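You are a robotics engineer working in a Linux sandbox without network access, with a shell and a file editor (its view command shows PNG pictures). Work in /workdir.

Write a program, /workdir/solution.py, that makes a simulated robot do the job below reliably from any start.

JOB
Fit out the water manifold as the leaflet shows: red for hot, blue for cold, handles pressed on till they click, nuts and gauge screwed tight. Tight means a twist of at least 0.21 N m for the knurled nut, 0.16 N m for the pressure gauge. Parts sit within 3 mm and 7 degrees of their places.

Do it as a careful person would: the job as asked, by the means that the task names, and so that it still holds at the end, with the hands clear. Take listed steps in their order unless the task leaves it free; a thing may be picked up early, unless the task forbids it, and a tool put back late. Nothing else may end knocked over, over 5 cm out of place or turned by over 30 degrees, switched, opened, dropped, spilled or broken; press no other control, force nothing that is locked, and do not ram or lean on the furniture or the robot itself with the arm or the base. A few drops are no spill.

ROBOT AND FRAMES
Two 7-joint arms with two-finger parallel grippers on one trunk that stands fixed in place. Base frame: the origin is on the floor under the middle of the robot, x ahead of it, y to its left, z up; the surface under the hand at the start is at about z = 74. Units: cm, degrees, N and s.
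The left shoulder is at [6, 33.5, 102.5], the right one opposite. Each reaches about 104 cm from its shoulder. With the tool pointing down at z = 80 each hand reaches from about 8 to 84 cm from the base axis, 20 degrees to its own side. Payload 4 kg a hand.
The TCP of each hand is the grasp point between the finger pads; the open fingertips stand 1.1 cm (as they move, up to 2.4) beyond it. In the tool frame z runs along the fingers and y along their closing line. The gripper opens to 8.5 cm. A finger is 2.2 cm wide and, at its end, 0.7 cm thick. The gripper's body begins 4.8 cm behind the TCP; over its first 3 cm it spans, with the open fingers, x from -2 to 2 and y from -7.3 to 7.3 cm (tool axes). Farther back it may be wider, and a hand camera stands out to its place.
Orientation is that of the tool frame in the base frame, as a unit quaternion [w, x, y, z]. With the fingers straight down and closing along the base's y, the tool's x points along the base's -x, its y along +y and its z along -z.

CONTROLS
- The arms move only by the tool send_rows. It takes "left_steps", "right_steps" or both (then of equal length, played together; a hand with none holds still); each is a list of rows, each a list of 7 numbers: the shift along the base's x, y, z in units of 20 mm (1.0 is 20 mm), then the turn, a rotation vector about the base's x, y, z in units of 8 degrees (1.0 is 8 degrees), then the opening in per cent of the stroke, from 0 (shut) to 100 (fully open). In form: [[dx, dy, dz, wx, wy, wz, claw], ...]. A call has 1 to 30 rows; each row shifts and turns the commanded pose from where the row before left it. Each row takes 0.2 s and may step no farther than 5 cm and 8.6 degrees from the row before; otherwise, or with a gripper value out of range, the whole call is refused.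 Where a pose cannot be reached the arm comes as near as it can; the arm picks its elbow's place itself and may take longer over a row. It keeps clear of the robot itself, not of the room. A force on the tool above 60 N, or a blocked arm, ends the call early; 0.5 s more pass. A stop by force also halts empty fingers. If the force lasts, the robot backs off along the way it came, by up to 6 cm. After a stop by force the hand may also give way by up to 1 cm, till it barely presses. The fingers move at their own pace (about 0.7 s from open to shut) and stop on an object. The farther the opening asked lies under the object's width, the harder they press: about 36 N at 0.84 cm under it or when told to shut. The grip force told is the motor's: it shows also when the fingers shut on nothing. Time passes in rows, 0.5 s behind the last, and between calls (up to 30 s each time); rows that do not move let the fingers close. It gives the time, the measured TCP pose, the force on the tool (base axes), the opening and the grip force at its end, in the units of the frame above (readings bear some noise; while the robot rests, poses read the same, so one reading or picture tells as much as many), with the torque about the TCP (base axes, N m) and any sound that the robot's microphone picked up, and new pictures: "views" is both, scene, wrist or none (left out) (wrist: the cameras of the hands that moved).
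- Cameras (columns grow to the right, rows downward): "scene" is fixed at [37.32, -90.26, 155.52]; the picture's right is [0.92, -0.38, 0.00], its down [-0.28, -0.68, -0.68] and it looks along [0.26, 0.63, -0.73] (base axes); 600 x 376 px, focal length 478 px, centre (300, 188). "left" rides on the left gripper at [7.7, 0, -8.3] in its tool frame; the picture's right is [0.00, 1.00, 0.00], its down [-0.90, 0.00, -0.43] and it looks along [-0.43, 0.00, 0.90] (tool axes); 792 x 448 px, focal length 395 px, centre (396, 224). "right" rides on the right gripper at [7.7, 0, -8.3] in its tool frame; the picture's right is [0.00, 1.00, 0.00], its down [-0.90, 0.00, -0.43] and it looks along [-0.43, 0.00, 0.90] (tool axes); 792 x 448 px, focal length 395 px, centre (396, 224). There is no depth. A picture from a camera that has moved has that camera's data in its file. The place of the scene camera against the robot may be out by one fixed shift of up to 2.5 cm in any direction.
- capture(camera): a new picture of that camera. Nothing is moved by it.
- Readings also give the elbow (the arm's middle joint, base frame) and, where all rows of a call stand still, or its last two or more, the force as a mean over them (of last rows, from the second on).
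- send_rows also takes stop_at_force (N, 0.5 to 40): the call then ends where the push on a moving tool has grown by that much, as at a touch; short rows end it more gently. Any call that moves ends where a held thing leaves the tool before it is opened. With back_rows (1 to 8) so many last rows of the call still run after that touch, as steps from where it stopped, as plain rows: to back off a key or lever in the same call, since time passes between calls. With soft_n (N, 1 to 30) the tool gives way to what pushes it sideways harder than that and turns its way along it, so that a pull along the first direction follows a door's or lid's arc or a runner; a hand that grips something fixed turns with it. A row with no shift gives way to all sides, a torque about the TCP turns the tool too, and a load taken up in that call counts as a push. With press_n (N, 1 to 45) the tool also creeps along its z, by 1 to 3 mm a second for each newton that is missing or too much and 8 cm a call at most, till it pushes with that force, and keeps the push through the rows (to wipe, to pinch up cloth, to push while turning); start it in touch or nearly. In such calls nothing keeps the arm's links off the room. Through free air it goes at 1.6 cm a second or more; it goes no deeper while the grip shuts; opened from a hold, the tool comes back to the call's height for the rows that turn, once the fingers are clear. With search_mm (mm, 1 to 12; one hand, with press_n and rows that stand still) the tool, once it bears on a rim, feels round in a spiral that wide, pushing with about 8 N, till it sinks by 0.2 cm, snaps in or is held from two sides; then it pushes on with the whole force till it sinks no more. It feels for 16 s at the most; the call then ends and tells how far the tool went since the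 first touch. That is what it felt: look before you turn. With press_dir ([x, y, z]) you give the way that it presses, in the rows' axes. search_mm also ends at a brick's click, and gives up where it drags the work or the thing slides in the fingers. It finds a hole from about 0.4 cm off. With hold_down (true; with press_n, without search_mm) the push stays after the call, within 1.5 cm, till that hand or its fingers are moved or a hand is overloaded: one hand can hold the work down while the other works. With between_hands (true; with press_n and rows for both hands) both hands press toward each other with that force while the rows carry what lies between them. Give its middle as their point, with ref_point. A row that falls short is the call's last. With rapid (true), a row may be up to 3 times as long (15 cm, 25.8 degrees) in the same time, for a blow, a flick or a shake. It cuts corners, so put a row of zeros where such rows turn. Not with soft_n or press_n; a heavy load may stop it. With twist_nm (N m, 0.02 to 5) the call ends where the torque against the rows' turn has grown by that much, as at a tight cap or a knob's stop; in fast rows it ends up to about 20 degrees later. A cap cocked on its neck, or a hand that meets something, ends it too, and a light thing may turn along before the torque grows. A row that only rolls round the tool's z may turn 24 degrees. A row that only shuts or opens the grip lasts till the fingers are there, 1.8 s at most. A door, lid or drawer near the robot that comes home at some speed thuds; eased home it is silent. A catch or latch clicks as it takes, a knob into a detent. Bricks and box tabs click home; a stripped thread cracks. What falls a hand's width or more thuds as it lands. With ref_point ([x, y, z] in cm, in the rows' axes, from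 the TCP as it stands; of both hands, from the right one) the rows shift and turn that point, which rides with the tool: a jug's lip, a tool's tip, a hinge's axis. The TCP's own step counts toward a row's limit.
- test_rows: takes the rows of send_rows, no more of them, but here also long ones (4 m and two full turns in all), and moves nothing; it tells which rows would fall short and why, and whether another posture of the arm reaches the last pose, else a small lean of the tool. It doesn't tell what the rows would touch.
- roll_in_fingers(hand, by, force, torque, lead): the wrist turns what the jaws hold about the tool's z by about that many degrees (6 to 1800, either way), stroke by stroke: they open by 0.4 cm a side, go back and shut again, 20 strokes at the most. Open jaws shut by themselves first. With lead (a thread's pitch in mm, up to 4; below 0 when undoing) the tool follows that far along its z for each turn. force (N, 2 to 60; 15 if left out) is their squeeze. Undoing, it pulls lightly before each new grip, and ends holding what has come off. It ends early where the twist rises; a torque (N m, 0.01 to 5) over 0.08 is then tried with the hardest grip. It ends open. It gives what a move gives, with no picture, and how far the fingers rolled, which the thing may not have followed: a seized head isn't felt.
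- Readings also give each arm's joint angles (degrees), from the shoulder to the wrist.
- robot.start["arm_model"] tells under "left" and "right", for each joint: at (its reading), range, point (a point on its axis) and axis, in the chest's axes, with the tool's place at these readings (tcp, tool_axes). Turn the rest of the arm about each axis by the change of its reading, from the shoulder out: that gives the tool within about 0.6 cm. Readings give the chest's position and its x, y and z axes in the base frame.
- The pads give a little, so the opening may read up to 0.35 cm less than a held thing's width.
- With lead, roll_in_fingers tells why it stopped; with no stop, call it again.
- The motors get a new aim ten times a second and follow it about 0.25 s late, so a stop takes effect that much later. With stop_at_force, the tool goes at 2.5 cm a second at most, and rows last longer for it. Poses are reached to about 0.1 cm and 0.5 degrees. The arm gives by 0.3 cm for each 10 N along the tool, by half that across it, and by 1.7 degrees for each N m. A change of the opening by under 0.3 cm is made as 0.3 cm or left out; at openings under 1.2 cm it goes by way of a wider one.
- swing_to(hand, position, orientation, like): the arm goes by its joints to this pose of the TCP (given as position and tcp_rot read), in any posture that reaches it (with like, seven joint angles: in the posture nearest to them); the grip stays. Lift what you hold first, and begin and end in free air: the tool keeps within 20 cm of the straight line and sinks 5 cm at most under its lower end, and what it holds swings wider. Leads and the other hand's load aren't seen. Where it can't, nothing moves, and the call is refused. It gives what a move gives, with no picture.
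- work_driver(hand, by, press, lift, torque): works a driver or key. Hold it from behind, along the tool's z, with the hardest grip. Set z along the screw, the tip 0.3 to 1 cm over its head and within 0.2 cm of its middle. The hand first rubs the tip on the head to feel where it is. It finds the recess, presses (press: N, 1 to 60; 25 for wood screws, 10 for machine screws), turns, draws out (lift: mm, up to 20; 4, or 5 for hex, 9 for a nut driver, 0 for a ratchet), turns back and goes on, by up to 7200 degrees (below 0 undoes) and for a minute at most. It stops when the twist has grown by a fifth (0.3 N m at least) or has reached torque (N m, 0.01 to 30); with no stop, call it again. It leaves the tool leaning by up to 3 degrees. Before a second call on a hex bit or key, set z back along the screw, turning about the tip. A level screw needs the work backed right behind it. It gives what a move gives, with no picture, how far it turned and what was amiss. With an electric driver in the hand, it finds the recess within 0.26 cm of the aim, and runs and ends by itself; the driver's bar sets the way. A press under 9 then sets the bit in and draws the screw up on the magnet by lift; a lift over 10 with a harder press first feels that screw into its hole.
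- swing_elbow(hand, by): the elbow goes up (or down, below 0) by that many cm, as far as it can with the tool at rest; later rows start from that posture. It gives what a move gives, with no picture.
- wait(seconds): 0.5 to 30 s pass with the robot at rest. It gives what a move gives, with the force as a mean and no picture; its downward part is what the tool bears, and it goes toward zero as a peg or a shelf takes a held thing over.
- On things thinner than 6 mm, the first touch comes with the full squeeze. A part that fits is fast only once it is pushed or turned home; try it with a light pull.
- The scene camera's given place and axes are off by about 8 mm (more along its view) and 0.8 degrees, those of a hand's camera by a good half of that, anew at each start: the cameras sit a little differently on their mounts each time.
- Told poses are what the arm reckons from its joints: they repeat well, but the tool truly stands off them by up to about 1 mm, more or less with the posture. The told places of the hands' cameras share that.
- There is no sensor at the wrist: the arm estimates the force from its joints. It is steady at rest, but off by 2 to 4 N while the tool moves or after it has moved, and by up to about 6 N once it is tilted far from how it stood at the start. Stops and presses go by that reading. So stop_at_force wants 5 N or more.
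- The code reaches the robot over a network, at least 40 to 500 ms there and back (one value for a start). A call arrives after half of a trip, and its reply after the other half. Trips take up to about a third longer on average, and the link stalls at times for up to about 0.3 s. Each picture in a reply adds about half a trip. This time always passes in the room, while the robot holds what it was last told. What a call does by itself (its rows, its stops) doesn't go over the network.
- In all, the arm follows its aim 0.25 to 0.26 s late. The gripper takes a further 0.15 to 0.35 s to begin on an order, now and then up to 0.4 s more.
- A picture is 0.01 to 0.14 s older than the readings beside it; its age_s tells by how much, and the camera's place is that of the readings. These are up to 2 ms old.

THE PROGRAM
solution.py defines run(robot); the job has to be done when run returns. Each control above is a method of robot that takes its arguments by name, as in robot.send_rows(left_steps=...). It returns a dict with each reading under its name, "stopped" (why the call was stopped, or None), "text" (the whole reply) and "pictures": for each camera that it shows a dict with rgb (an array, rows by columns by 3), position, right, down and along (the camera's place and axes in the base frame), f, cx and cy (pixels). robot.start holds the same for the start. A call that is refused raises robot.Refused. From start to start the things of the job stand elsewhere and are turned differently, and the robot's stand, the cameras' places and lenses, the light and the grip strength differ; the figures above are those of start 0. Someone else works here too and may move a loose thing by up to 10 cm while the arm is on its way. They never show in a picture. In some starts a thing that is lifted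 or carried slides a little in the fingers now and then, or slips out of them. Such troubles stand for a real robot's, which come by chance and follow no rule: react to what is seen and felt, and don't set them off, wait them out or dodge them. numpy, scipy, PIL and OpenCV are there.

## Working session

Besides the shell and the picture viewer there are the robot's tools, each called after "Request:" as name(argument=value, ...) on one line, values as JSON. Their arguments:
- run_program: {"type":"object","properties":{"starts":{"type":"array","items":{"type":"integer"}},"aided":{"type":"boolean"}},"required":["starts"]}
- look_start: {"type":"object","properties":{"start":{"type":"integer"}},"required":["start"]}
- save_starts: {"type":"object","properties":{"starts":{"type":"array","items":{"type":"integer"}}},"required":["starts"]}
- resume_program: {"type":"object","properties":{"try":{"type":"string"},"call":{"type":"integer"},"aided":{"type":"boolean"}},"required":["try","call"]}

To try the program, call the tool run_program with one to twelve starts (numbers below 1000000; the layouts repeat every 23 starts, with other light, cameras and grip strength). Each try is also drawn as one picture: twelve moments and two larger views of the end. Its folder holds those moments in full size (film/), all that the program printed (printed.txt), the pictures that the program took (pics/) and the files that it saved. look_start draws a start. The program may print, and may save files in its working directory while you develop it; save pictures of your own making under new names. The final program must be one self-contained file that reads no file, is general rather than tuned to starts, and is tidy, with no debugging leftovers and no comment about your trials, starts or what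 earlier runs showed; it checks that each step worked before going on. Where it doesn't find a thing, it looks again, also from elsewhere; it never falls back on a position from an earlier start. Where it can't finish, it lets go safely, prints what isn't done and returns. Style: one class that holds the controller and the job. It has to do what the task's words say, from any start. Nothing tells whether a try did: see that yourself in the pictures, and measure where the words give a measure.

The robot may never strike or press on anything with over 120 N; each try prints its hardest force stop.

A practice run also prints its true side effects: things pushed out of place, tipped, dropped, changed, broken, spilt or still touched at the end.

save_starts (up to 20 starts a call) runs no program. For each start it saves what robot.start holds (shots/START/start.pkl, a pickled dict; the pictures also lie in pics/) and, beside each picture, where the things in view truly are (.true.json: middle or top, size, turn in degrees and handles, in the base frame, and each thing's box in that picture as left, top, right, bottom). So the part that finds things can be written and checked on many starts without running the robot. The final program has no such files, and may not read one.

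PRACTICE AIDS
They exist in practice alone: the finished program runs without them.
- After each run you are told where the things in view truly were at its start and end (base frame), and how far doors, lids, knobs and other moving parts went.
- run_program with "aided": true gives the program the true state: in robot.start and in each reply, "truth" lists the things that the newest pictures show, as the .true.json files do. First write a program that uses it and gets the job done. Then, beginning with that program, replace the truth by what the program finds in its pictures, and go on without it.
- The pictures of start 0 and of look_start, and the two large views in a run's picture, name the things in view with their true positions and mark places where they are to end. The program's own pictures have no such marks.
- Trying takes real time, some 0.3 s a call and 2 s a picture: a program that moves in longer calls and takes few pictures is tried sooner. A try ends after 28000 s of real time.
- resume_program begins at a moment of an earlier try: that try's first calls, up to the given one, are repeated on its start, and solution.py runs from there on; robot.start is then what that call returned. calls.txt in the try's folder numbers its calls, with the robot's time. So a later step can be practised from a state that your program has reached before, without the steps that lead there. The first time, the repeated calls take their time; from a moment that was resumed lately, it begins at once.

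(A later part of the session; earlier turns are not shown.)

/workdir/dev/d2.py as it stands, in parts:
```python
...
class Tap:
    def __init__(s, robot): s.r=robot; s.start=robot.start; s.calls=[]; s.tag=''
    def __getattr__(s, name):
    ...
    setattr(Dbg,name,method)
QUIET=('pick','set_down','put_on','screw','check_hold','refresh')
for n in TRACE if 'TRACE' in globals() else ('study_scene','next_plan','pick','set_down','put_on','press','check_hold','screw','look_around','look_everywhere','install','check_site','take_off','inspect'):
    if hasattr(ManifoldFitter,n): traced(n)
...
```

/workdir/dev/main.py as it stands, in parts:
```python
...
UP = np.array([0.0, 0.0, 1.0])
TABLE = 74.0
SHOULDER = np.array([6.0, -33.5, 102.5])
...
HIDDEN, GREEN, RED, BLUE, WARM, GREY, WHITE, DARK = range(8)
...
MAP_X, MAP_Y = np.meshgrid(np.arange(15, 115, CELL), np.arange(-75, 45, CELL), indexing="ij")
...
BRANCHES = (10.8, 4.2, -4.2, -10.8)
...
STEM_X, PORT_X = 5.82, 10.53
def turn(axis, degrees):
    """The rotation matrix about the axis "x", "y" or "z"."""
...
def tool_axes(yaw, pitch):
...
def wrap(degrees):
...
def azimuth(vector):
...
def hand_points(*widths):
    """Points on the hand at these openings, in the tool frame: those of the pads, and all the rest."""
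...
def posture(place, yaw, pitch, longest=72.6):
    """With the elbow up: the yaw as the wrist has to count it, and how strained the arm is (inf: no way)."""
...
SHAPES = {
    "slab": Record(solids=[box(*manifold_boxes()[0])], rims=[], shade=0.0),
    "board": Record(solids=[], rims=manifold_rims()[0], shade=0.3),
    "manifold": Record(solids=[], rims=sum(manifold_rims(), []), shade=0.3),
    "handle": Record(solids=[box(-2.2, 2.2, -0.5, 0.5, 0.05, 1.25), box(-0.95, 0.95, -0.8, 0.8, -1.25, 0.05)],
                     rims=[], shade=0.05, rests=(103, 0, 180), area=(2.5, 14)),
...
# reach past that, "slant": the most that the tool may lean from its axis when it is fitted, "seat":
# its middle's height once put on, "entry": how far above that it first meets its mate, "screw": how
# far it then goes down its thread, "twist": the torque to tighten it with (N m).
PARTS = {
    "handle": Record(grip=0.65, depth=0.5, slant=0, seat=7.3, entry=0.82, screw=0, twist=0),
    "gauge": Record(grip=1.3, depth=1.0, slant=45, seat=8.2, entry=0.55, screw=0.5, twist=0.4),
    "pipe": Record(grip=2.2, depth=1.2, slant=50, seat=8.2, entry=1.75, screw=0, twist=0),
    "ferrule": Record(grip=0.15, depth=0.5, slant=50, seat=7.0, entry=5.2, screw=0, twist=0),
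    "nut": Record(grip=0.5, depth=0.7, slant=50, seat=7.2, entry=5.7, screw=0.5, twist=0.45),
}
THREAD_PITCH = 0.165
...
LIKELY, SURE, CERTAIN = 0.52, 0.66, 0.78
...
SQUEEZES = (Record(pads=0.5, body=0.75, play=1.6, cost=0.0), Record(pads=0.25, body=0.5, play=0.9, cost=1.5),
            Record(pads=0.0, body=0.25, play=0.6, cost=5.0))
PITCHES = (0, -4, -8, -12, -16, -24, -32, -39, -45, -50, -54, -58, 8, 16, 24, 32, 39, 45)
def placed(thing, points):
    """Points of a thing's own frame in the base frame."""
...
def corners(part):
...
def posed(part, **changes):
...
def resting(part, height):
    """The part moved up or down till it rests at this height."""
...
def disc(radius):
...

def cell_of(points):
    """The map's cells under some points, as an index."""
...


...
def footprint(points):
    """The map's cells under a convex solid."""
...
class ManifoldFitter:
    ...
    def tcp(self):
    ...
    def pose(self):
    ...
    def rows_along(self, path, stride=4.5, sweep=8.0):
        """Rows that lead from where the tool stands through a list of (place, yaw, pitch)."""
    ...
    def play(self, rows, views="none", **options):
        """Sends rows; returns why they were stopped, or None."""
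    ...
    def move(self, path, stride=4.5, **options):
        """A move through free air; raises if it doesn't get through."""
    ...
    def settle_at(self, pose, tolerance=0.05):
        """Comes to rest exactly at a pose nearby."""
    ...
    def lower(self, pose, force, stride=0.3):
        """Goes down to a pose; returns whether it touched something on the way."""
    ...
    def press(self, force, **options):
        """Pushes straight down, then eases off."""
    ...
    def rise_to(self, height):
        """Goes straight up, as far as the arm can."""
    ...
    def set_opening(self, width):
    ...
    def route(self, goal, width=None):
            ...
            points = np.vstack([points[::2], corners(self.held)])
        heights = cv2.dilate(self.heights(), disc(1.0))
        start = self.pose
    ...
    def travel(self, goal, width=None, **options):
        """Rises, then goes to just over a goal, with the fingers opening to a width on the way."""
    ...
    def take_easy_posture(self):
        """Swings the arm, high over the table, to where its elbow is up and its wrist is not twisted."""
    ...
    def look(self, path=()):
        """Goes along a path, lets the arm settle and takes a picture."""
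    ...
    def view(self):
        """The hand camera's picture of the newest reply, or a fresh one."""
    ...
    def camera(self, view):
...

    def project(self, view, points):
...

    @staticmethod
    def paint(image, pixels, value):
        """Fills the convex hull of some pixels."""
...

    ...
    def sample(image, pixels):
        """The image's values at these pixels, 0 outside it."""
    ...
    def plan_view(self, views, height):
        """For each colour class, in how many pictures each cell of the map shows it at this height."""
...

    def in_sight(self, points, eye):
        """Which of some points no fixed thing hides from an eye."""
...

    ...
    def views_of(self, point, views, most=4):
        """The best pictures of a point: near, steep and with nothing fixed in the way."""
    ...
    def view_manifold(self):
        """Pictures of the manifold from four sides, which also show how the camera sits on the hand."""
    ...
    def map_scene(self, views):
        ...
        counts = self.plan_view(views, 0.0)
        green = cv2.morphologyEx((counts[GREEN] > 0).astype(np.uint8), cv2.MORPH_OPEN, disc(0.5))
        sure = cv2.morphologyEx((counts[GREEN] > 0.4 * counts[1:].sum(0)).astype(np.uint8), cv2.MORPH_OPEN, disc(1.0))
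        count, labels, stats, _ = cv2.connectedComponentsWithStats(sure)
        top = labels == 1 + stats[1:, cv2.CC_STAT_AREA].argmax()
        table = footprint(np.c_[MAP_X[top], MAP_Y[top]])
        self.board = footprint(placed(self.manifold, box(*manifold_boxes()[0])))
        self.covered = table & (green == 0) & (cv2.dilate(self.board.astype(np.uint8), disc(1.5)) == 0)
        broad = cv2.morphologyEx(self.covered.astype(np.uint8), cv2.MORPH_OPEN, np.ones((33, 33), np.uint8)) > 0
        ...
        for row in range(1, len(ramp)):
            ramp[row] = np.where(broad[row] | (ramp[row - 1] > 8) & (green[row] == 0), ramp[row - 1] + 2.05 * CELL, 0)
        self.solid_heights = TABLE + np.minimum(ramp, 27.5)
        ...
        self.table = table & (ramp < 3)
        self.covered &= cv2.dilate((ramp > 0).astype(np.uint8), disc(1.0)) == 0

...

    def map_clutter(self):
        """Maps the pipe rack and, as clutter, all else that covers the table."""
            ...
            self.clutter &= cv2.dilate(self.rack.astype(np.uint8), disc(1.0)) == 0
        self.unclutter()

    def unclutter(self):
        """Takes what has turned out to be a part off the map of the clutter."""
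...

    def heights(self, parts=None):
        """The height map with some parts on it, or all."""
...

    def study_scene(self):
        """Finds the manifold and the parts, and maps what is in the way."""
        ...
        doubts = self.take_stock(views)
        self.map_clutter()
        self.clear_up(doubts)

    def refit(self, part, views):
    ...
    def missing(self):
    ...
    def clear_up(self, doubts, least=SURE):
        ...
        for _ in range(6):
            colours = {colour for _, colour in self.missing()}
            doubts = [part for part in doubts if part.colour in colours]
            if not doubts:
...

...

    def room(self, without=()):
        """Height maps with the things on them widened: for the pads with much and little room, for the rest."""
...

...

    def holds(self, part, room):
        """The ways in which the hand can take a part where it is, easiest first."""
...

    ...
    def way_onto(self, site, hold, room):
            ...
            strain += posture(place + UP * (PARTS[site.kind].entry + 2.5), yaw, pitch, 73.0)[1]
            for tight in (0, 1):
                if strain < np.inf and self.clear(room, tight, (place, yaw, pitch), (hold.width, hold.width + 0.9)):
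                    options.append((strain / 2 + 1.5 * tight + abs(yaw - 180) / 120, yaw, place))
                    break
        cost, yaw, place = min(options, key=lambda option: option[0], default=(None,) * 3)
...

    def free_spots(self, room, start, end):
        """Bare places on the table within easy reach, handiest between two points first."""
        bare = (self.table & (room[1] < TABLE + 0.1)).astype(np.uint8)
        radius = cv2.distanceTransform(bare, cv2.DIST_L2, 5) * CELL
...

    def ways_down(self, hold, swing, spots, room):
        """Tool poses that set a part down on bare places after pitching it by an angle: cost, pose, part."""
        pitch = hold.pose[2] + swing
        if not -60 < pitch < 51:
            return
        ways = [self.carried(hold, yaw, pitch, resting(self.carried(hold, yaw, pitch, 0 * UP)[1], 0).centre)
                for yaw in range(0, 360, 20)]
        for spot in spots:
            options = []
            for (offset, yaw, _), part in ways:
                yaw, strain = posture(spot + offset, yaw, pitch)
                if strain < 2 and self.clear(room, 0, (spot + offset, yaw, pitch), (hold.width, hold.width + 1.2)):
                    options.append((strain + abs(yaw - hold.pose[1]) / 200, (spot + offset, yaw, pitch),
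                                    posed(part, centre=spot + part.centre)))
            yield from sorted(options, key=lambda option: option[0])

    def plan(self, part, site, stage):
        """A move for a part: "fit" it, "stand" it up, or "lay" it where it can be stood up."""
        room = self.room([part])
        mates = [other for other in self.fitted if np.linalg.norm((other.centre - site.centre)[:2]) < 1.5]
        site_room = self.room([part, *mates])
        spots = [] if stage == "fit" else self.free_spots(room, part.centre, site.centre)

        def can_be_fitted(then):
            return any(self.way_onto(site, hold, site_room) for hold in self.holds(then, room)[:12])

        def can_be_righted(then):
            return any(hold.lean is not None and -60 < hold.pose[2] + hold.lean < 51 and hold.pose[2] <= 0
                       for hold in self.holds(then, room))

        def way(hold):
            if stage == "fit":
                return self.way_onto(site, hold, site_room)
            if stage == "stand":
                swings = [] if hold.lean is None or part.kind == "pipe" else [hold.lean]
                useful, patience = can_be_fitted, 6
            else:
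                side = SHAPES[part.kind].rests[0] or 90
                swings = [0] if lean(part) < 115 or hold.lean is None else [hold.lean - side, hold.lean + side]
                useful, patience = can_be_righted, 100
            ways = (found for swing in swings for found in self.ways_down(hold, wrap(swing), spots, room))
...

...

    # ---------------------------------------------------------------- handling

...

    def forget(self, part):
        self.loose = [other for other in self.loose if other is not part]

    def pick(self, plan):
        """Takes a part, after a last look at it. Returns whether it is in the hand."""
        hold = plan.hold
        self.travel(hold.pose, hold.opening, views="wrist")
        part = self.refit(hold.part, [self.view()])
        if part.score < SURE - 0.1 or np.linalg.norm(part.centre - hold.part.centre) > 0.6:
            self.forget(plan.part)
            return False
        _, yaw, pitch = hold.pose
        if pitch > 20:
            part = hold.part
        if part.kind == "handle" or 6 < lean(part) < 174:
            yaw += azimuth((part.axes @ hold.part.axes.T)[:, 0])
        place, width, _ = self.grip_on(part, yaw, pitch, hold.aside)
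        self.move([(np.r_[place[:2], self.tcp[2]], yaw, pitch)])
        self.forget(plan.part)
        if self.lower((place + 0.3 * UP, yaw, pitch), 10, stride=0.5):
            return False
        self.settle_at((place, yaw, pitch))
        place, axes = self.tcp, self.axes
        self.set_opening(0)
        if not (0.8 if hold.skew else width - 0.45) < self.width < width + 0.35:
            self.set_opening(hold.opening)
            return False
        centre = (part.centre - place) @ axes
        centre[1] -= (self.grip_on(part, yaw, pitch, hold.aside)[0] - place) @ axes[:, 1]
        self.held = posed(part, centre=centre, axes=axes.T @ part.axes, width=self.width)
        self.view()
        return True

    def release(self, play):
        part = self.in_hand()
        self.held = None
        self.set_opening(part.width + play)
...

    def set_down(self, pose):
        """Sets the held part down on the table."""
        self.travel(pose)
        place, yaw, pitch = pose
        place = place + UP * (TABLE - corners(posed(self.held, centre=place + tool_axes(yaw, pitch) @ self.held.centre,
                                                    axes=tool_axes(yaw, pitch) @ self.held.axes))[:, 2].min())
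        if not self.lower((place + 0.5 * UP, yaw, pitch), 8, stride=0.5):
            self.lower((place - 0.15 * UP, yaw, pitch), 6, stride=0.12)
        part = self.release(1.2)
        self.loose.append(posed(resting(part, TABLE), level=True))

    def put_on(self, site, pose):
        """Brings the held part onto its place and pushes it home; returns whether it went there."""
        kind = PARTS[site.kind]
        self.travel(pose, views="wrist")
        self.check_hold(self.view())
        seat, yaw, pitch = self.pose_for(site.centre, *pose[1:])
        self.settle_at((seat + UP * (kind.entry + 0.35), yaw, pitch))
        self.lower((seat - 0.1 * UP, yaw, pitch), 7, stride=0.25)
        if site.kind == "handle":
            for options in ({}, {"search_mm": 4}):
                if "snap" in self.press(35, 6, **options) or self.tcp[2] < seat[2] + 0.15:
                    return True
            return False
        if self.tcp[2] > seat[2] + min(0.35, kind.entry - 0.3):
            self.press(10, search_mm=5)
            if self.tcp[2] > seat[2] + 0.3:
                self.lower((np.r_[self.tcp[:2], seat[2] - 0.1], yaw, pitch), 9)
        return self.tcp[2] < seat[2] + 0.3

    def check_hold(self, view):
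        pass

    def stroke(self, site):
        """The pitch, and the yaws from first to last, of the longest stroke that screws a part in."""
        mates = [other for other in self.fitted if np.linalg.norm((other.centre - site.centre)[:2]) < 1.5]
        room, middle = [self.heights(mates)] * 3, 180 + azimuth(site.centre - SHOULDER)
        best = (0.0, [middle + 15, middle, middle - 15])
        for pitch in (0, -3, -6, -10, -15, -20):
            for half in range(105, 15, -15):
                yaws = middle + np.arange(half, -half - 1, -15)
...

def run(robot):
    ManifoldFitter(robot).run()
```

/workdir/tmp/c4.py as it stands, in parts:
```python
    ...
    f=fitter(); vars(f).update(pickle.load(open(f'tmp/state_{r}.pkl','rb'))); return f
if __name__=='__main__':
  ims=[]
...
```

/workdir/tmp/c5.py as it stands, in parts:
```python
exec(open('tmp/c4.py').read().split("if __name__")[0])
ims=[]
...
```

```bash
cd /workdir && python - <<'E'
s=open('dev/main.py').read()
def sub(old,new,count=1):
    global s
    assert s.count(old)>=1,old
    s=s.replace(old,new,count)
def between(a,b,new):
    global s
    i=s.index(a); j=s.index(b,i)
    s=s[:i]+new+s[j:]
sub('''            colours = {colour for _, colour in self.missing()}
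''','''            missing = self.missing()
            colours = {colour for _, colour in missing} | ({"brass"} if missing["gauge", "plain"] else set())
''')
between('    def room(self','    @staticmethod\n    def grip_on','''    def room(self, parts):
        """Height maps with these parts on them and everything widened, by the widening."""
        heights = self.heights(parts)
        return {radius: cv2.dilate(heights, disc(radius)) for radius in (0.0, 0.25, 0.5, 0.75)}

    def all_but(self, *parts):
        return [other for other in self.loose + self.fitted if all(other is not part for part in parts)]

    def mates(self, site):
        """The fitted parts that the part for a site goes on."""
        return [other for other in self.fitted if np.linalg.norm((other.centre - site.centre)[:2]) < 1.5]

    def outlook(self, part):
        """The room as it will be, at worst, when a part's turn comes."""
        order = list(PARTS)
        return self.room(self.fitted + [site for site in self.open_sites if order.index(site.kind) <= order.index(part.kind)])

    @staticmethod
    def clear(room, squeeze, pose, widths):
        """Whether the hand is free at a pose, with its fingers anywhere between some openings."""
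        axes = tool_axes(*pose[1:])
        for points, radius, margin in zip(hand_points(*np.round(widths, 1)), (squeeze.pads, squeeze.body), (0.08, 0.4)):
            points = pose[0] + points @ axes.T
            if (points[:, 2] - room[radius][cell_of(points)]).min() < margin:
                return False
        return True

''')
between('    def holds(self','    @staticmethod\n    def carried','''    def holds(self, part, room, anyhow=False):
        """The ways in which the hand can take a part where it is, easiest first; with anyhow, also askew."""
        round_part = part.kind != "handle" and not 6 < lean(part) < 174
        square = 0.0 if round_part else azimuth(part.axes[:, 0 if part.kind == "handle" else 2])
        grips = [*product(square + np.arange(0, 360, 15 if round_part or anyhow else 90), PITCHES, [0])]
        if part.kind == "handle" and anyhow:
            grips += product((square, square + 180), PITCHES[:1], (-2.35, 2.35))
        ways = [part]
        if part.kind in ("pipe", "ferrule"):
            ways = [way for way in (part, posed(part, axes=part.axes @ turn("x", 180))) if lean(way) < 174]
        misses = [pose for centre, pose in self.misses if np.linalg.norm(centre - part.centre) < 1]
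        found, yaw_now = [], self.yaw
        for way, (yaw, pitch, aside) in product(ways, grips):
            place, width, crosswise = self.grip_on(way, yaw, pitch, aside)
            yaw, strain = posture(place, yaw, pitch)
            if width > 7.4 or strain + posture(place + 5 * UP, yaw, pitch, 73.2)[1] == np.inf:
                continue
            for squeeze in SQUEEZES:
                if self.clear(room, squeeze, (place, yaw, pitch), (width, width + squeeze.play)):
                    ahead = turn("z", yaw)[:, 0] @ way.axes[:, 2]
                    skew = 0 if round_part else round(abs((yaw - square + 45) % 90 - 45))
                    failed = sum(abs(yaw - pose[1]) < 25 and abs(pitch - pose[2]) < 20 for pose in misses)
                    found.append(Record(
                        part=way, pose=(place, yaw, pitch), aside=aside, skew=skew, width=width,
                        opening=width + squeeze.play, squeeze=squeeze,
                        lean=np.degrees(np.arctan2(ahead, way.axes[2, 2])) if crosswise and not skew else None,
                        cost=strain + squeeze.cost + abs(aside) + 3 * (skew > 0) + skew / 10 + abs(pitch) / 16
                        + abs(yaw - yaw_now) / 300 + 3 * failed ** 2))
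                    break
        return sorted(found, key=lambda hold: hold.cost)

''')
sub('''            for tight in (0, 1):
                if strain < np.inf and self.clear(room, tight, (place, yaw, pitch), (hold.width, hold.width + 0.9)):
                    options.append((strain / 2 + 1.5 * tight + abs(yaw - 180) / 120, yaw, place))
''','''            for squeeze in SQUEEZES[:2]:
                if strain < np.inf and self.clear(room, squeeze, (place, yaw, pitch), (hold.width, hold.width + 0.9)):
                    options.append((strain / 2 + squeeze.cost + abs(yaw - 180) / 120, yaw, place))
''')
sub('(room[1] < TABLE + 0.1)','(room[0.25] < TABLE + 0.1)')
between('    def ways_down(self','    # ---------------------------------------------------------------- handling','''    def ways_down(self, hold, swing, spots, room):
        """Tool poses that set a part down on bare places after pitching it by an angle: cost, pose, part."""
        pitch = hold.pose[2] + swing
        if not -60 < pitch < 51:
            return
        ways = [self.carried(hold, yaw, pitch, resting(self.carried(hold, yaw, pitch, 0 * UP)[1], 0).centre)
                for yaw in range(0, 360, 20)]
        for spot in spots:
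            options = []
            for (offset, yaw, _), part in ways:
                yaw, strain = posture(spot + offset, yaw, pitch)
                if strain < 2 and self.clear(room, SQUEEZES[0], (spot + offset, yaw, pitch), (hold.width, hold.width + 1.2)):
                    options.append((strain + abs(yaw - hold.pose[1]) / 200, (spot + offset, yaw, pitch),
                                    posed(part, centre=spot + part.centre)))
            yield from sorted(options, key=lambda option: option[0])

    def plan(self, part, stage, site=None, away=None):
        """A move for a part, or None.

        "fit" it on a site, "stand" it up, "lay" it where it can be stood up, or "shift" it to where it
        stays easy to take, and away from another part.
        """
        room = self.room(self.all_but(part))
        later = self.outlook(part) if stage == "shift" else self.room(self.all_but(part, *self.mates(site)))
        spots = [] if stage == "fit" else self.free_spots(room, part.centre, (site or part).centre)
        spots = [spot for spot in spots if away is None or np.linalg.norm(spot - away.centre) > 13]

        def serves(then):
            if stage == "stand":
                return any(self.way_onto(site, hold, later) for hold in self.holds(then, room)[:12] if hold.cost < 5)
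            if stage == "lay":
                return any(hold.lean is not None and -60 < hold.pose[2] + hold.lean < 51 and hold.cost < 6
                           for hold in self.holds(then, room))
            return any(hold.cost < 1.5 for hold in self.holds(then, later))

        def way(hold):
            if stage == "fit":
                return self.way_onto(site, hold, later)
            if stage == "stand":
                swings = [] if hold.lean is None or part.kind == "pipe" else [hold.lean]
            elif stage == "shift" or lean(part) < 115 or hold.lean is None:
                swings = [0]
            else:
                side = SHAPES[part.kind].rests[0] or 90
                swings = [hold.lean - side, hold.lean + side]
            ways = (found for swing in swings for found in self.ways_down(hold, wrap(swing), spots, room))
            ways = islice(ways, 300) if stage == "lay" else islice(ways, 0, 90, 5)
            return next(((cost, pose) for cost, pose, then in ways if serves(then)), None)

        anyhow = stage in ("lay", "shift")
        tries = ((hold, way(hold)) for hold in self.holds(part, room, anyhow)[:12 if anyhow else None])
        options = list(islice((option for option in tries if option[1]), 4 if stage == "fit" else 2))
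        if not options:
            return None
        hold, (cost, pose) = min(options, key=lambda option: option[0].cost + option[1][0])
        return Record(stage=stage, part=part, hold=hold, pose=pose, cost=hold.cost + cost)

    def plan_clearing(self, part):
        """A move that takes a neighbour out of a part's way, or None."""
        near = [other for other in self.loose if other is not part and np.linalg.norm(other.centre - part.centre) < 14
                and (other.kind != "pipe" or lean(other) > 10)]
        near.sort(key=lambda other: np.linalg.norm(other.centre - part.centre))
        for group in [[other] for other in near] + [near]:
            if self.holds(part, self.room(self.all_but(part, *group)), anyhow=True):
                for other in group:
                    if plan := self.plan(other, "shift", away=part):
                        return plan
        return None

    def plan_rescue(self):
        """A move that saves a part from being hemmed in by those that are fitted before it, or None."""
        for part in self.loose:
            if part.kind != "pipe" and not any(hold.cost < 5 for hold in self.holds(part, self.outlook(part), anyhow=True)):
                now = self.holds(part, self.room(self.fitted), anyhow=True)
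                then = self.holds(part, self.outlook(part), anyhow=True)
                if now and (not then or then[0].cost > now[0].cost + 2):
                    if plan := self.plan(part, "shift") or self.plan_clearing(part):
                        return plan
        return None

    def next_plan(self, site):
        """The easiest move toward fitting any part that belongs on a site, or None."""
        parts = [part for part in self.loose if (part.kind, part.colour) == (site.kind, site.colour)]
        best = None
        for detour, stage in enumerate(("fit", "stand", "lay")):
            for part in parts:
                if best is None or best.cost > 3 * detour + 1:
                    plan = self.plan(part, stage, site)
                    if plan and (best is None or plan.cost + 3 * detour < best.cost):
                        best = posed(plan, cost=plan.cost + 3 * detour)
        return best or next(filter(None, map(self.plan_clearing, parts)), None)

''')
between('    def pick(self','    def release(self','''    def pick(self, plan):
        """Takes a part, after a last look at it. Returns whether it is in the hand."""
        hold = plan.hold
        _, yaw, pitch = hold.pose
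        retry = any(np.linalg.norm(centre - plan.part.centre) < 0.6 for centre, _ in self.misses)
        self.travel(hold.pose, hold.opening, views="wrist")
        self.misses.append((plan.part.centre, hold.pose))
        part = self.refit(hold.part, [self.view()])
        unsure = part.score < LIKELY - 0.05 or np.linalg.norm(part.centre - hold.part.centre) > 0.6
        if unsure and not retry:
            return False
        if unsure or pitch > 20:
            part = hold.part
        if part.kind == "handle" or 6 < lean(part) < 174:
            yaw += azimuth((part.axes @ hold.part.axes.T)[:, 0])
        place, width, _ = self.grip_on(part, yaw, pitch, hold.aside)
        self.move([(np.r_[place[:2], self.tcp[2]], yaw, pitch)])
        if self.lower((place + 0.3 * UP, yaw, pitch), 10, stride=0.5):
            return False
        self.settle_at((place, yaw, pitch))
        place, axes = self.tcp, self.axes
        self.set_opening(0)
        if not (0.8 if hold.skew else width - 0.45) < self.width < width + 0.35:
            self.set_opening(hold.opening)
            return False
        centre = (part.centre - place) @ axes
        centre[1] -= (self.grip_on(part, yaw, pitch, hold.aside)[0] - place) @ axes[:, 1]
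        self.held = posed(part, centre=centre, axes=axes.T @ part.axes, width=self.width)
        self.loose = [other for other in self.loose if other is not plan.part]
        self.misses.pop()
        return True

''')
sub('''    def forget(self, part):
        self.loose = [other for other in self.loose if other is not part]

''','')
between('    def set_down(self','def run(robot):','''    def set_down(self, pose):
        """Sets the held part down on the table."""
        self.travel(pose)
        place, yaw, pitch = pose
        axes = tool_axes(yaw, pitch)
        place = place + UP * (TABLE - corners(posed(self.held, centre=place + axes @ self.held.centre,
                                                    axes=axes @ self.held.axes))[:, 2].min())
        if not self.lower((place + 0.5 * UP, yaw, pitch), 8, stride=0.5):
            self.lower((place - 0.15 * UP, yaw, pitch), 6, stride=0.12)
        self.loose.append(posed(resting(self.release(1.2), TABLE), level=True))

    def put_back(self):
        """Sets the held part down on a bare place nearby, to take it afresh."""
        room = self.room(self.all_but())
        hold = Record(part=self.in_hand(), pose=self.pose, width=self.width)
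        way = next(self.ways_down(hold, 0.0, self.free_spots(room, self.tcp, self.tcp), room), None)
        if way is None:
            raise RuntimeError("there is no place to set it down")
        self.set_down(way[1])

    def put_on(self, site, pose):
        """Brings the held part onto its place and pushes it home; returns whether it went there."""
        kind = PARTS[site.kind]
        seat, yaw, pitch = self.pose_for(site.centre, *pose[1:])
        self.travel(pose)
        self.heard = ""
        for _ in range(2):
            self.settle_at((seat + UP * (kind.entry + 0.7), yaw, pitch))
            self.lower((seat - 0.1 * UP, yaw, pitch), 7, stride=0.25)
            if site.kind == "handle":
                for force in (35, 45, 45):
                    if "snap" not in self.heard:
                        self.press(force, **({"search_mm": 4} if self.tcp[2] > seat[2] + 0.45 else {}))
                if "snap" in self.heard or self.tcp[2] < seat[2] + 0.05:
                    return True
            else:
                if self.tcp[2] > seat[2] + 0.25:
                    self.press(10, search_mm=5)
                if self.tcp[2] > seat[2] + 0.3:
                    self.lower((np.r_[self.tcp[:2], seat[2] - 0.1], yaw, pitch), 9)
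                if self.tcp[2] < seat[2] + kind.leeway:
                    return True
            self.rise_to(seat[2] + kind.entry + 0.7)
        return False

    def stroke(self, site, play, longest):
        """The least pitch, and the yaws from first to last, of a good stroke that screws a part in."""
        room, middle = self.room(self.all_but(*self.mates(site))), 180 + azimuth(site.centre - SHOULDER)
        squeeze, best = Record(pads=0.0, body=0.0), (0.0, [])
        for pitch in (0, -3, -6, -10, -15, -20):
            run, runs = [], [[]]
            for yaw in middle + np.arange(105, -106, -15):
                place, width, _ = self.grip_on(site, yaw, pitch)
                free = posture(place, yaw, pitch)[1] < np.inf and self.clear(room, squeeze, (place, yaw, pitch), (width + play,))
                run = (run + [yaw])[-longest:] if free else []
                runs.append(run)
            run = max(runs, key=lambda run: (len(run), -abs(np.mean(run or 0) - middle - 30)))
            if len(run) > len(best[1]) + 2 * (len(best[1]) > 3):
                best = (pitch, run)
        return best if len(best[1]) > 2 else (0.0, [middle + 45, middle + 30, middle + 15])

    def screw(self, site):
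        """Screws a nut or the gauge in, stroke by stroke, and tightens it; returns whether it is tight."""
        kind = PARTS[site.kind]
        (pitch, yaws), (last_pitch, last_yaws) = self.stroke(site, 0.5, 15), self.stroke(site, 1.6, 3)
        width, turned = self.grip_on(site, yaws[0], pitch)[1], 0.0

        def at(yaw, pitch, ahead=0.0):
            depth = min(kind.screw, THREAD_PITCH * (turned + ahead) / 360)
            return self.grip_on(posed(site, centre=site.centre - UP * depth), yaw, pitch)[0], yaw, pitch

        def regrip(yaw, pitch):
            self.set_opening(width + 0.6)
            shares = np.linspace(0, 1, int(abs(yaw - self.yaw) / 30) + 2)
            self.move([at(self.yaw + share * (yaw - self.yaw), self.pitch + share * (pitch - self.pitch))
                       for share in shares], stride=1.0)
            self.settle_at(at(yaw, pitch), 0.08)
            self.set_opening(width - 0.3)
            if abs(self.width - width) > 0.35:
                raise RuntimeError(f"the {site.kind} is not between the fingers")

        def tighten():
            regrip(last_yaws[0], last_pitch)
            self.reading = self.robot.roll_in_fingers(hand="right", by=30, force=40, torque=kind.twist)
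            self.set_opening(width + 0.6)
            return "torque" in str(self.reading["stopped"])

        full, stops = 360 * kind.screw / THREAD_PITCH, 0
        while turned < 2 * full and stops < 8:
            regrip(yaws[0], pitch)
            stopped = self.play(self.rows_along([at(yaw, pitch, yaws[0] - yaw) for yaw in yaws[1:]], sweep=8.5), twist_nm=0.35)
            turned += yaws[0] - self.yaw
            stops += bool(stopped)
            if (stopped or turned > 1.05 * full) and (turned > 0.7 * full or stops > 4) and tighten():
                return True
        self.set_opening(width + 0.6)
        return False

    # ---------------------------------------------------------------- the job

    def sites(self):
        """What goes where, in the leaflet's order."""
        def site(kind, colour, x, y):
            return Record(kind=kind, colour=colour, axes=self.manifold.axes,
                          centre=placed(self.manifold, np.array([x, y, PARTS[kind].seat])))

        sides = [("red" if y > 0 else "blue", y) for y in BRANCHES]
        return ([site("handle", colour, STEM_X, y) for colour, y in sides] + [site("gauge", "plain", PORT_X, 0)]
                + [site("pipe", colour, 0, y) for colour, y in sides]
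                + [site("ferrule", "brass", 0, y) for y in BRANCHES] + [site("nut", "plain", 0, y) for y in BRANCHES])

    def carry_out(self, plan, site=None):
        """Makes a planned move, and finds the part again if that goes wrong; returns whether the part is now fitted."""
        try:
            if not self.pick(plan):
                lost_at = plan.part.centre
            elif plan.stage != "fit":
                self.set_down(plan.pose)
                lost_at = self.loose[-1].centre if plan.hold.skew else None
            elif self.put_on(site, plan.pose):
                self.release(0.7)
                tight = not PARTS[site.kind].screw or self.screw(site)
                self.fitted.append(posed(site, centre=site.centre - UP * PARTS[site.kind].screw, tight=tight))
                self.look([(self.tcp + 6 * UP, self.yaw, self.pitch)])
                return True
            else:
                self.put_back()
                lost_at = self.loose[-1].centre
        except (RuntimeError, self.robot.Refused) as trouble:
            lost_at = self.tcp
            self.recover(str(trouble))
        if lost_at is not None:
            self.look_around(lost_at)
        return False

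    def recover(self, trouble):
        """Gets the hand free and empty after a move that did not get through."""
        if "left the tool" in trouble or self.held and self.width < 0.5:
            self.held = None
        if self.held is None:
            self.set_opening(min(self.width + 0.6, 8.5))
        self.rise_to(self.tcp[2] + 6)
        if "out of reach" in trouble:
            self.take_easy_posture()
        if self.held:
            self.put_back()

    def install(self, site):
        """Fits the part that belongs on a site; returns whether it is fitted."""
        searches = [SURE, LIKELY]
        for _ in range(16):
            try:
                plan = self.next_plan(site)
                if plan is None:
                    if not searches:
                        break
                    self.look_everywhere(searches.pop(0))
                elif self.carry_out(plan, site):
                    return True
            except (RuntimeError, self.robot.Refused) as trouble:
                self.recover(str(trouble))
        return False

    def do_job(self):
        self.study_scene()
        for _ in range(6):
            plan = self.plan_rescue()
            if plan is None:
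                break
            self.carry_out(plan)
        for _ in range(2):
            for site in list(self.open_sites):
                underneath = {"ferrule": 1, "nut": 2}.get(site.kind, 0)
                if len(self.mates(site)) == underneath and self.install(site):
                    self.open_sites = [other for other in self.open_sites if other is not site]
        self.travel((self.manifold.centre + 22 * UP, 180.0, 0.0), 8.5)
        self.view_manifold()

    def run(self):
        try:
            self.do_job()
            self.travel((np.array([45.0, -40.0, 100.0]), 180.0, 0.0), 8.5)
        except (RuntimeError, self.robot.Refused) as trouble:
            print(f"Stopped: {trouble}")
        for site in self.open_sites:
            print(f"Not done: the {site.colour} {site.kind} at {site.centre.round(1)}")
        for part in self.fitted:
            if not part.tight:
                print(f"Not tight: the {part.kind} at {part.centre.round(1)}")


''')
sub('''# its middle's height once put on, "entry": how far above that it first meets its mate, "screw": how
# far it then goes down its thread, "twist": the torque to tighten it with (N m).''','''# its middle's height once put on, "entry": how far above that it first meets its mate, "leeway": how
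# far short of its seat it is surely on, "screw": how far it then goes down its thread, "twist": the
# torque to tighten it with (N m).''')
for a,b in (('entry=0.82,','0.05'),('entry=0.55,','0.42'),('entry=1.75,','0.9'),('entry=5.2,','0.9'),('entry=5.7,','0.6')): sub(a,a+f' leeway={b},')
sub('seat[2] + 0.05:','seat[2] + kind.leeway:')
open('dev/main.py','w').write(s)
d=open('dev/d2.py').read()
d=d.replace("s.calls=[]; s.tag=''","s.calls=[]; s.tag=''; s.Refused=robot.Refused")
d=d.replace("'check_hold','refresh')","'check_hold','refresh','clear_up')").replace("'install','check_site'","'install','plan_rescue','put_back','recover','clear_up','check_site'")
open('dev/d2.py','w').write(d)
E
cat > tmp/t6.py <<'E'
exec(open('tmp/c4.py').read().split("if __name__")[0])
from multiprocessing import Pool
def apply(f,p,site,out):
    out.append(f"{p.part.kind[0]}{p.stage[:2]}"+(f"{p.hold.pose[2]:.0f}/{p.pose[2]:.0f}" if p.hold.pose[2] or abs(p.pose[2])>1 else '')+('k' if p.hold.skew else '')+('a' if p.hold.aside else '')+['','!','!!'][SQUEEZES.index(p.hold.squeeze)])
    f.loose=[q for q in f.loose if q is not p.part]
    if p.stage=='fit': f.fitted.append(site); return True
    sw=tool_axes(*p.pose[1:])@tool_axes(*p.hold.pose[1:]).T
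    f.loose.append(posed(p.hold.part,centre=p.pose[0]+sw@(p.hold.part.centre-p.hold.pose[0]),axes=sw@p.hold.part.axes))
def dry(f):
    f.reading=dict(HOME); f.open_sites=f.sites(); out=[]; t=time.time()
    for k in range(6):
        p=f.plan_rescue()
        if p is None: break
        apply(f,p,None,out)
    for site in list(f.open_sites):
        for k in range(7):
            p=f.next_plan(site)
            if p is None: out.append(f"NOPLAN{site.kind}{[q.centre[:2].round(1) for q in f.loose if (q.kind,q.colour)==(site.kind,site.colour)]}"); break
            if apply(f,p,site,out):
                if PARTS[site.kind].screw:
                    f.fitted.pop(); a,b=f.stroke(site,.5,15),f.stroke(site,1.6,3); f.fitted.append(site)
                    if a[0] or b[0] or len(a[1])<8: out.append(f"[{a[0]},{len(a[1])};{b[0]},{b[1][0]:.0f}]")
                break
        else: out.append('LOOP')
        f.open_sites=[o for o in f.open_sites if o is not site]
    return f"{len(out)} {time.time()-t:.0f}s "+' '.join(o for o in out if o not in('hfi','pfi','ffi','nfi','hla','gfi') and (len(sys.argv)>1 or '!' in o or 'NO' in o or 'sh' in o or 'LO' in o or '[' in o or 'k' in o or o[0]!='h' and o[1:3]!='fi'))
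def job(r): return r.split('start')[1]+': '+dry(state(r))
if __name__=='__main__':
    cv2.setNumThreads(1)
    with Pool(2) as P:
        for s in P.imap(job,[r for r in RUNS if len(sys.argv)<2 or r.split('start')[1] in sys.argv[1:]]): print(s,flush=True)
E
timeout 570 python tmp/t6.py
```

```text
0: 45 30s LOOP LOOP LOOP LOOP
1: 45 28s LOOP LOOP LOOP LOOP nfi!
2: 45 26s LOOP LOOP LOOP LOOP
3: 46 29s LOOP LOOP LOOP LOOP nst-24/-24
4: 45 31s LOOP LOOP LOOP LOOP
5: 46 21s LOOP LOOP LOOP LOOP nst-24/-24
6: 45 27s LOOP LOOP LOOP LOOP nfi!
7: 46 25s LOOP LOOP LOOP LOOP nst-45/-45
8: 47 28s LOOP LOOP LOOP LOOP gla-50/-50! [-3,9;-3,229]
9: 45 33s LOOP LOOP LOOP LOOP nfi!
10: 45 31s LOOP LOOP LOOP LOOP ffi-8/-8!
11: 45 45s LOOP LOOP LOOP LOOP
12: 45 31s LOOP LOOP LOOP LOOP
13: 45 36s LOOP LOOP LOOP LOOP NOPLANnut[array([76. ,  7.1])]
14: 52 43s LOOP LOOP LOOP LOOP gla-8/-8 gla gla gla gla gla gla LOOP
15: 46 40s LOOP LOOP LOOP LOOP nst-32/-32
16: 47 46s gsh LOOP LOOP LOOP LOOP nst-45/-45
17: 45 39s LOOP LOOP LOOP LOOP
18: 45 46s LOOP LOOP LOOP LOOP NOPLANgauge[array([54.6, 18.2])]
19: 46 53s LOOP LOOP LOOP LOOP nst-39/-39
20: 45 43s LOOP LOOP LOOP LOOP nfi! nfi-8/-8!
21: 45 38s LOOP LOOP LOOP LOOP NOPLANgauge[]
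22: 46 38s LOOP LOOP LOOP LOOP nst-32/-32
```

```bash
cd /workdir && python - <<'E'
s=open('dev/main.py').read()
old=s[s.index('        for detour, stage in enumerate(("fit"'):s.index('        return best or next(')]
new='''        for stage, detour in (("fit", 0), ("stand", 12), ("lay", 24)):
            for part in parts:
                plan = self.plan(part, stage, site) if best is None or best.cost > detour else None
                if plan and (best is None or plan.cost + detour < best.cost):
                    best = posed(plan, cost=plan.cost + detour)
'''
open('dev/main.py','w').write(s.replace(old,new))
E
cat > tmp/c8.py <<'E'
exec(open('tmp/c4.py').read().split("if __name__")[0])
ims=[]
for r,c in (('018_start18',(54.6,18.2,76)),('018_start13',(76,7.1,75))):
    f=state(r); L=load(r)[:12]; V=views(f,L); c=np.array(c)
    i,j=cell_of(c); H=hmap(f.heights(),f)[::-1,::-1][i-60:i+60,j-60:j+60][::-1,::-1]
    ims.append(cv2.resize(H,(360,360),interpolation=0))
    for v in f.views_of(c,V)[:2]:
        k=[j for j in range(12) if V[j] is v][0]; ims.append(draw(f,v,L[k],[],crop=(c,15,360),scale=1))
    while len(ims)%3: ims.append(ims[-1]*0)
mont(ims,3)
E
python tmp/c8.py; timeout 500 python tmp/t6.py
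```

```text
0: 34 31s LOOP LOOP hla-32/-32k
1: 25 14s nfi!
2: 28 16s LOOP
3: 29 26s LOOP nst-24/-24
4: 24 10s 
5: 24 10s nst-24/-24
6: 28 13s hst45/-58!! LOOP nfi!
7: 26 16s nst-45/-45
8: 24 9s hst45/-58! gla-54/-54! [-3,9;-3,229]
9: 25 11s hla8/8! hst-54/49! nfi!
10: 24 9s hst45/-58! ffi-8/-8!
11: 25 13s hla-8/-8! hla!
12: 23 9s hlaa!
13: 24 16s hst-54/49!! NOPLANnut[array([76. ,  7.1])]
14: 24 15s hla-24/-24k gla-8/-8
15: 25 14s hst45/-58! nst-32/-32
16: 27 14s gsh nst-39/-39
17: 23 7s hst-54/49!
18: 24 10s hla-32/-32! hla-4/-4!! hst45/-58! NOPLANgauge[array([54.6, 18.2])]
19: 24 8s hst45/-58! hst45/-58! nst-39/-39
20: 24 10s hla8/8! nfi! nfi-8/-8!
21: 23 10s hst45/-58! NOPLANgauge[]
22: 26 11s hla-54/-54k nst-32/-32 [-15,14;0,155]
```

View /workdir/tmp/v.png

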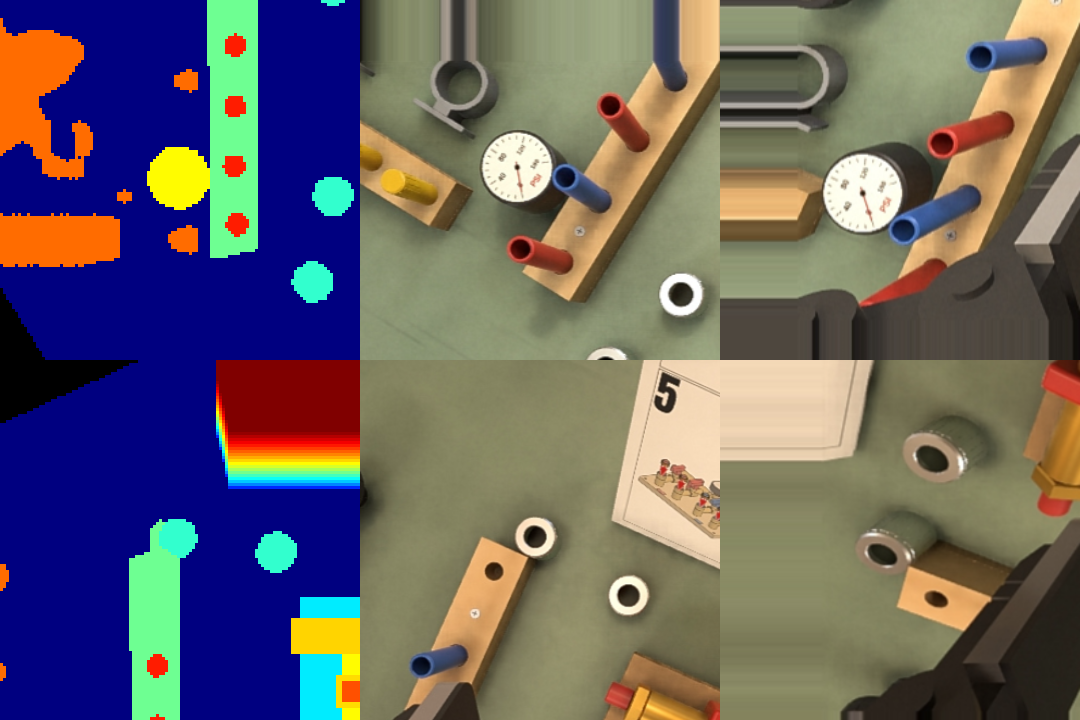

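```bash
cd /workdir && python - <<'E'
s=open('dev/main.py').read()
def sub(old,new,count=1):
    global s
    assert s.count(old)>=1,old
    s=s.replace(old,new,count)
def between(a,b,new):
    global s
    i=s.index(a); j=s.index(b,i)
    s=s[:i]+new+s[j:]
between('    def in_sight','    @staticmethod\n    def nearest_edges','''    def in_sight(self, points, eye, heights=None):
        """Which of some points nothing on a height map, else no fixed thing, hides from an eye."""
        ways = (eye - points) / np.linalg.norm(eye - points, axis=1, keepdims=True)
        sight = points[:, None] + np.r_[0.75:10:0.5, 10:30:2][:, None] * ways[:, None]
        return (sight[..., 2] > (self.solid_heights if heights is None else heights)[cell_of(sight)]).all(1)

''')
between('    def map_clutter','    def heights(self','''    def map_clutter(self, views):
        """Maps the pipe rack and, as clutter, all else that is seen to cover the table."""
        pipes = np.array([part.centre[:2] for part in self.loose if part.kind == "pipe" and lean(part) < 10])
        if len(pipes) > 1:
            along, across = np.linalg.svd(pipes - pipes.mean(0))[2]
            offsets = np.stack([MAP_X, MAP_Y], 2) - pipes.mean(0)
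            rack = self.covered & (np.abs(offsets @ along) < 20) & (np.abs(offsets @ across) < 2.2)
            self.rack = opened(rack & ~self.under([part for part in self.loose if part.kind != "pipe"], 0.25), 0.75)
        cells = self.covered & ~widened(self.rack, 1.0)
        points, heights = np.stack([MAP_X, MAP_Y, np.full(MAP_X.shape, TABLE)], 2)[cells], widened(self.heights(), 0.25)
        cells[cells] = np.any([self.in_sight(points, self.camera(view)[0], heights)
                               & (self.sample(view.open, self.project(view, points)) > 0) for view in views], 0)
        self.clutter = opened(cells & ~self.under(self.loose, 1.5), 0.5)

    @staticmethod
    def under(parts, margin):
        """The map's cells under and round some parts."""
        return widened(np.any([footprint(corners(part)) for part in parts] + [np.zeros(MAP_X.shape, bool)], 0), margin)

''')
sub('''def cell_of(points):''','''def widened(layer, radius):
    """A layer of the map with all that stands out on it grown by a radius."""
    return cv2.dilate(layer.astype(np.float32), disc(radius)).astype(layer.dtype)


def opened(cells, radius):
    """Cells of the map, less those patches and strips that a disc does not fit in."""
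    return cv2.morphologyEx(cells.astype(np.uint8), cv2.MORPH_OPEN, disc(radius)) > 0


def cell_of(points):''')
sub('''        self.unclutter()
        return doubts''','''        bare = opened(self.plan_view(views, 0.0)[GREEN] > 0, 0.5)
        self.clutter = opened(self.clutter & ~bare & ~self.under(self.loose, 1.5), 0.5)
        return doubts''')
sub('self.map_clutter()','self.map_clutter(views)')
sub('cv2.dilate(self.heights(), disc(1.0))','widened(self.heights(), 1.0)')
sub('cv2.dilate(heights, disc(radius))','widened(heights, radius)')
between('        green = cv2.morphologyEx((counts[GREEN] > 0)','        top = labels','''        green, sure = opened(counts[GREEN] > 0, 0.5), opened(counts[GREEN] > 0.4 * counts[1:].sum(0), 1.0)
        _, labels, stats, _ = cv2.connectedComponentsWithStats(sure.astype(np.uint8))
''')
sub('table & (green == 0) & (cv2.dilate(self.board.astype(np.uint8), disc(1.5)) == 0)','table & ~green & ~widened(self.board, 1.5)')
sub('(green[row] == 0)','~green[row]')
sub('cv2.dilate((ramp > 0).astype(np.uint8), disc(1.0)) == 0','~widened(ramp > 0, 1.0)')
open('dev/main.py','w').write(s)
E
sed -i 's/f.map_clutter()/f.map_clutter(V)/' tmp/a2.py; python tmp/a2.py '013_*' '016_*' '018_*' 2>&1 | grep -v ' 17 ' | cut -c1-150; python tmp/t6.py 0 2 3 6 13 18
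```

```text
    pipe red [50.6 13.3 78.1] 0 0.82 [ 0.15 -0.37 -0.  ]
start21 16 10 s doubts ['ferrule0.72', 'ferrule0.50'] min 0.77 []
0: 34 33s LOOP LOOP hst45/-58 hla-32/-32k hst45/-58 pfi-8/-8 ffi-12/-12 ffi-16/-16 nfi-4/-4 nfi-16/-16
2: 28 21s LOOP hst45/-58 hst45/-58 hst45/-58 pfi-4/-4 ffi8/8 nfi-4/-4 nfi-12/-12
3: 29 26s hla8/8 hla8/8 hla8/8 hla8/8 hst-54/49 LOOP hst45/-58 hst45/-58 gfi-39/-39 pfi-8/-8 pfi-16/-16 nfi-4/-4 nst-24/-24
6: 28 12s hst45/-58!! hla8/8 hla8/8 hla8/8 hla8/8 hla8/8 hla8/8 hla8/8 LOOP hst45/-58 hla-12/-12 hst45/-58 gfi-32/-32 pfi-8/-8 pfi-16/-16 ffi-8/-8 ffi-16/-16 ffi-32/-32 nfi-8/-8
13: 24 10s hst-54/49!! hst45/-58 hst45/-58 hst45/-58 gfi-8/-8 pfi-8/-8 ffi-4/-4 ffi-24/-24 nfi-16/-16 NOPLANnut[array([76. ,  7.1])]
18: 24 11s hla-16/-16 hst45/-58 hla-32/-32! hst45/-58 hst45/-58 hla-4/-4!! hst45/-58! gfi-4/-4 pfi-8/-8 pfi-12/-12 ffi24/24 nfi-12/-12 nfi-12/-12
```

```bash
cd /workdir && cat > tmp/c9.py <<'E'
sys_argv=None
exec(open('tmp/t6.py').read().split("def dry")[0])
f=state('016_start0'); f.reading=dict(HOME); site=f.open_sites[0]; out=[]
for k in range(3):
    p=f.next_plan(site); print(p.stage,p.part.centre,p.pose,p.cost); apply(f,p,site,out)
    q=f.loose[-1]; room=f.room(f.all_but(q)); H=f.holds(q,room); print([(np.round(h.pose[1:]),h.lean and round(h.lean),round(h.cost,1)) for h in H if h.lean is not None and -60<h.pose[2]+h.lean<51])
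    for h in H:
        if h.lean is not None and -60<h.pose[2]+h.lean<51:
            W=list(islice(f.ways_down(h,h.lean,f.free_spots(room,q.centre,site.centre),room),90)); print(len(W),[(w[1][0][:2].round(),round(w[1][1]),[round(x.cost,1) for x in f.holds(w[2],room)[:2]]) for w in W[:20:5]])
f=state('018_start13'); f.reading=dict(HOME); q=[p for p in f.loose if p.kind=='nut' and p.centre[0]>75.5][0]
i,j=cell_of(q.centre); print((f.heights([])[i-12:i+13:2,j-12:j+13:2]-74).round().astype(int))
E
python tmp/c9.py
```

```text
lay [ 50.68 -46.98  74.79] (array([ 50.76, -42.28,  76.48]), np.float64(200.0), 0) 24.188811477855424
[(array([290.,  45.]), -103, np.float64(3.2))]
0 []
lay [ 50.75 -42.25  74.79] (array([ 50.76, -41.28,  76.48]), np.float64(200.0), 0) 24.075012977468333
[(array([290.,  45.]), -103, np.float64(3.2))]
0 []
lay [ 50.75 -41.25  74.79] (array([ 50.76, -40.28,  76.48]), np.float64(200.0), 0) 24.073735064012848
[(array([290.,  45.]), -103, np.float64(3.2))]
0 []
[[0 0 0 0 0 0 3 3 3 3 3 3 3]
 [0 0 0 0 0 0 3 3 3 3 3 3 3]
 [0 0 0 0 0 0 0 3 3 3 3 3 3]
 [0 0 0 0 0 0 0 0 0 3 3 3 3]
 [0 0 0 0 0 0 0 0 0 0 3 0 0]
 [0 0 0 0 0 0 0 0 0 0 0 0 0]
 [0 0 0 0 0 0 0 0 0 0 0 0 0]
 [0 0 0 0 0 0 0 0 0 0 0 0 0]
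 [0 0 0 0 0 0 0 0 0 0 0 0 0]
 [0 0 0 0 0 0 0 0 0 0 0 0 0]
 [0 0 0 0 0 0 0 0 0 0 0 0 0]
 [0 0 0 0 0 0 0 0 0 0 0 0 0]
 [0 0 0 0 0 0 0 0 0 0 0 0 0]]
```

```bash
cd /workdir && cat > tmp/c9.py <<'E'
exec(open('tmp/t6.py').read().split("def dry")[0])
for r in ('016_start0','016_start4'):
  f=state(r); f.reading=dict(HOME); site=f.open_sites[0]; out=[]
  p=f.next_plan(site); apply(f,p,site,out)
  q=f.loose[-1]; room=f.room(f.all_but(q)); H=f.holds(q,room)
  for h in H:
    if h.lean is not None and -60<h.pose[2]+h.lean<51:
        pitch=h.pose[2]+h.lean
        (off,yaw,_),part=f.carried(h,180,pitch,resting(f.carried(h,180,pitch,0*UP)[1],0).centre)
        print(lean(q),h.lean,h.pose[2],pitch,off,lean(part))
        for pts in hand_points(*np.round((h.width,h.width+1.2),1)):
            z=(off+pts@tool_axes(yaw,pitch).T)[:,2]; print('   ',z.min(),pts[z.argmin()])
E
python tmp/c9.py
```

```text
102.99999963957212 -102.99999963957212 45 -57.999999639572124 [-1.94 -0.    2.27] 0.0
    0.19372328663421712 [-1.1   2.2   2.16]
    1.611269849076761 [-2.    2.9  -1.96]
103.00000114901329 -103.00000114901329 45 -58.000001149013286 [-1.94  0.    2.27] 8.537736462515939e-07
    0.19372326433732256 [-1.1   2.2   2.16]
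    1.611269722272461 [-2.    2.9  -1.96]
103.00000114901329 103.00000114901329 -54 49.000001149013286 [ 1.86 -0.    2.57] 0.0
    0.32318896047782086 [1.1  2.2  2.16]
    0.6642757339156276 [10.  -3.  -8.6]
103.00000114901329 103.00000114901329 -58 45.000001149013286 [ 1.81 -0.    2.7 ] 8.537736462515939e-07
    0.39397311491928466 [1.1  2.2  2.16]
    1.7079058004729961 [10.  -3.  -8.6]
```

```bash
cd /workdir && cat > tmp/c9.py <<'E'
exec(open('tmp/t6.py').read().split("def dry")[0])
f=state('016_start0'); f.reading=dict(HOME); site=f.open_sites[0]; out=[]
p=f.next_plan(site); apply(f,p,site,out)
q=f.loose[-1]; room=f.room(f.all_but(q)); H=f.holds(q,room)
h=[h for h in H if h.lean is not None and -60<h.pose[2]+h.lean<51][0]; pitch=-58.
S=f.free_spots(room,q.centre,site.centre); print(len(S),[s[:2].round().tolist() for s in S[:12]])
for spot in S[:3]:
    o=[]
    for yaw in range(0,360,20):
        (off,yaw,_),part=f.carried(h,yaw,pitch,resting(f.carried(h,yaw,pitch,0*UP)[1],0).centre)
        y,st=posture(spot+off,yaw,pitch); o.append(f"{y:.0f}:{st:.1f}{'c' if f.clear(room,SQUEEZES[0],(spot+off,y,pitch),(h.width,h.width+1.2)) else ''}")
    print(spot,*o)
E
python tmp/c9.py
```

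```text
40 [[51.0, -41.0], [51.0, -37.0], [51.0, -33.0], [47.0, -39.0], [47.0, -35.0], [49.0, -30.0], [47.0, -43.0], [45.0, -32.0], [44.0, -37.0], [46.0, -27.0], [44.0, -41.0], [42.0, -34.0]]
[ 50.75 -41.25  74.  ] 0:inf 20:inf 40:3.5 60:2.6 80:2.8c 100:infc 480:infc 500:infc 160:infc 180:infc -160:infc -140:infc 240:infc 260:2.8 280:2.6 300:3.5c 320:inf 340:inf
[ 50.75 -37.25  74.  ] 0:inf 20:inf 40:3.8 60:2.6 80:2.7c 100:infc 120:infc 500:infc 160:infc 180:infc 200:infc -140:infc 240:infc 260:2.9c 280:2.6c 300:3.1 320:inf 340:inf
[ 50.75 -33.25  74.  ] 0:inf 20:inf 40:4.3 60:2.9 80:2.7 100:infc 120:infc 500:infc 160:infc 180:infc 200:infc -140:infc 240:infc 260:infc 280:2.7c 300:2.8 320:4.3 340:inf
```

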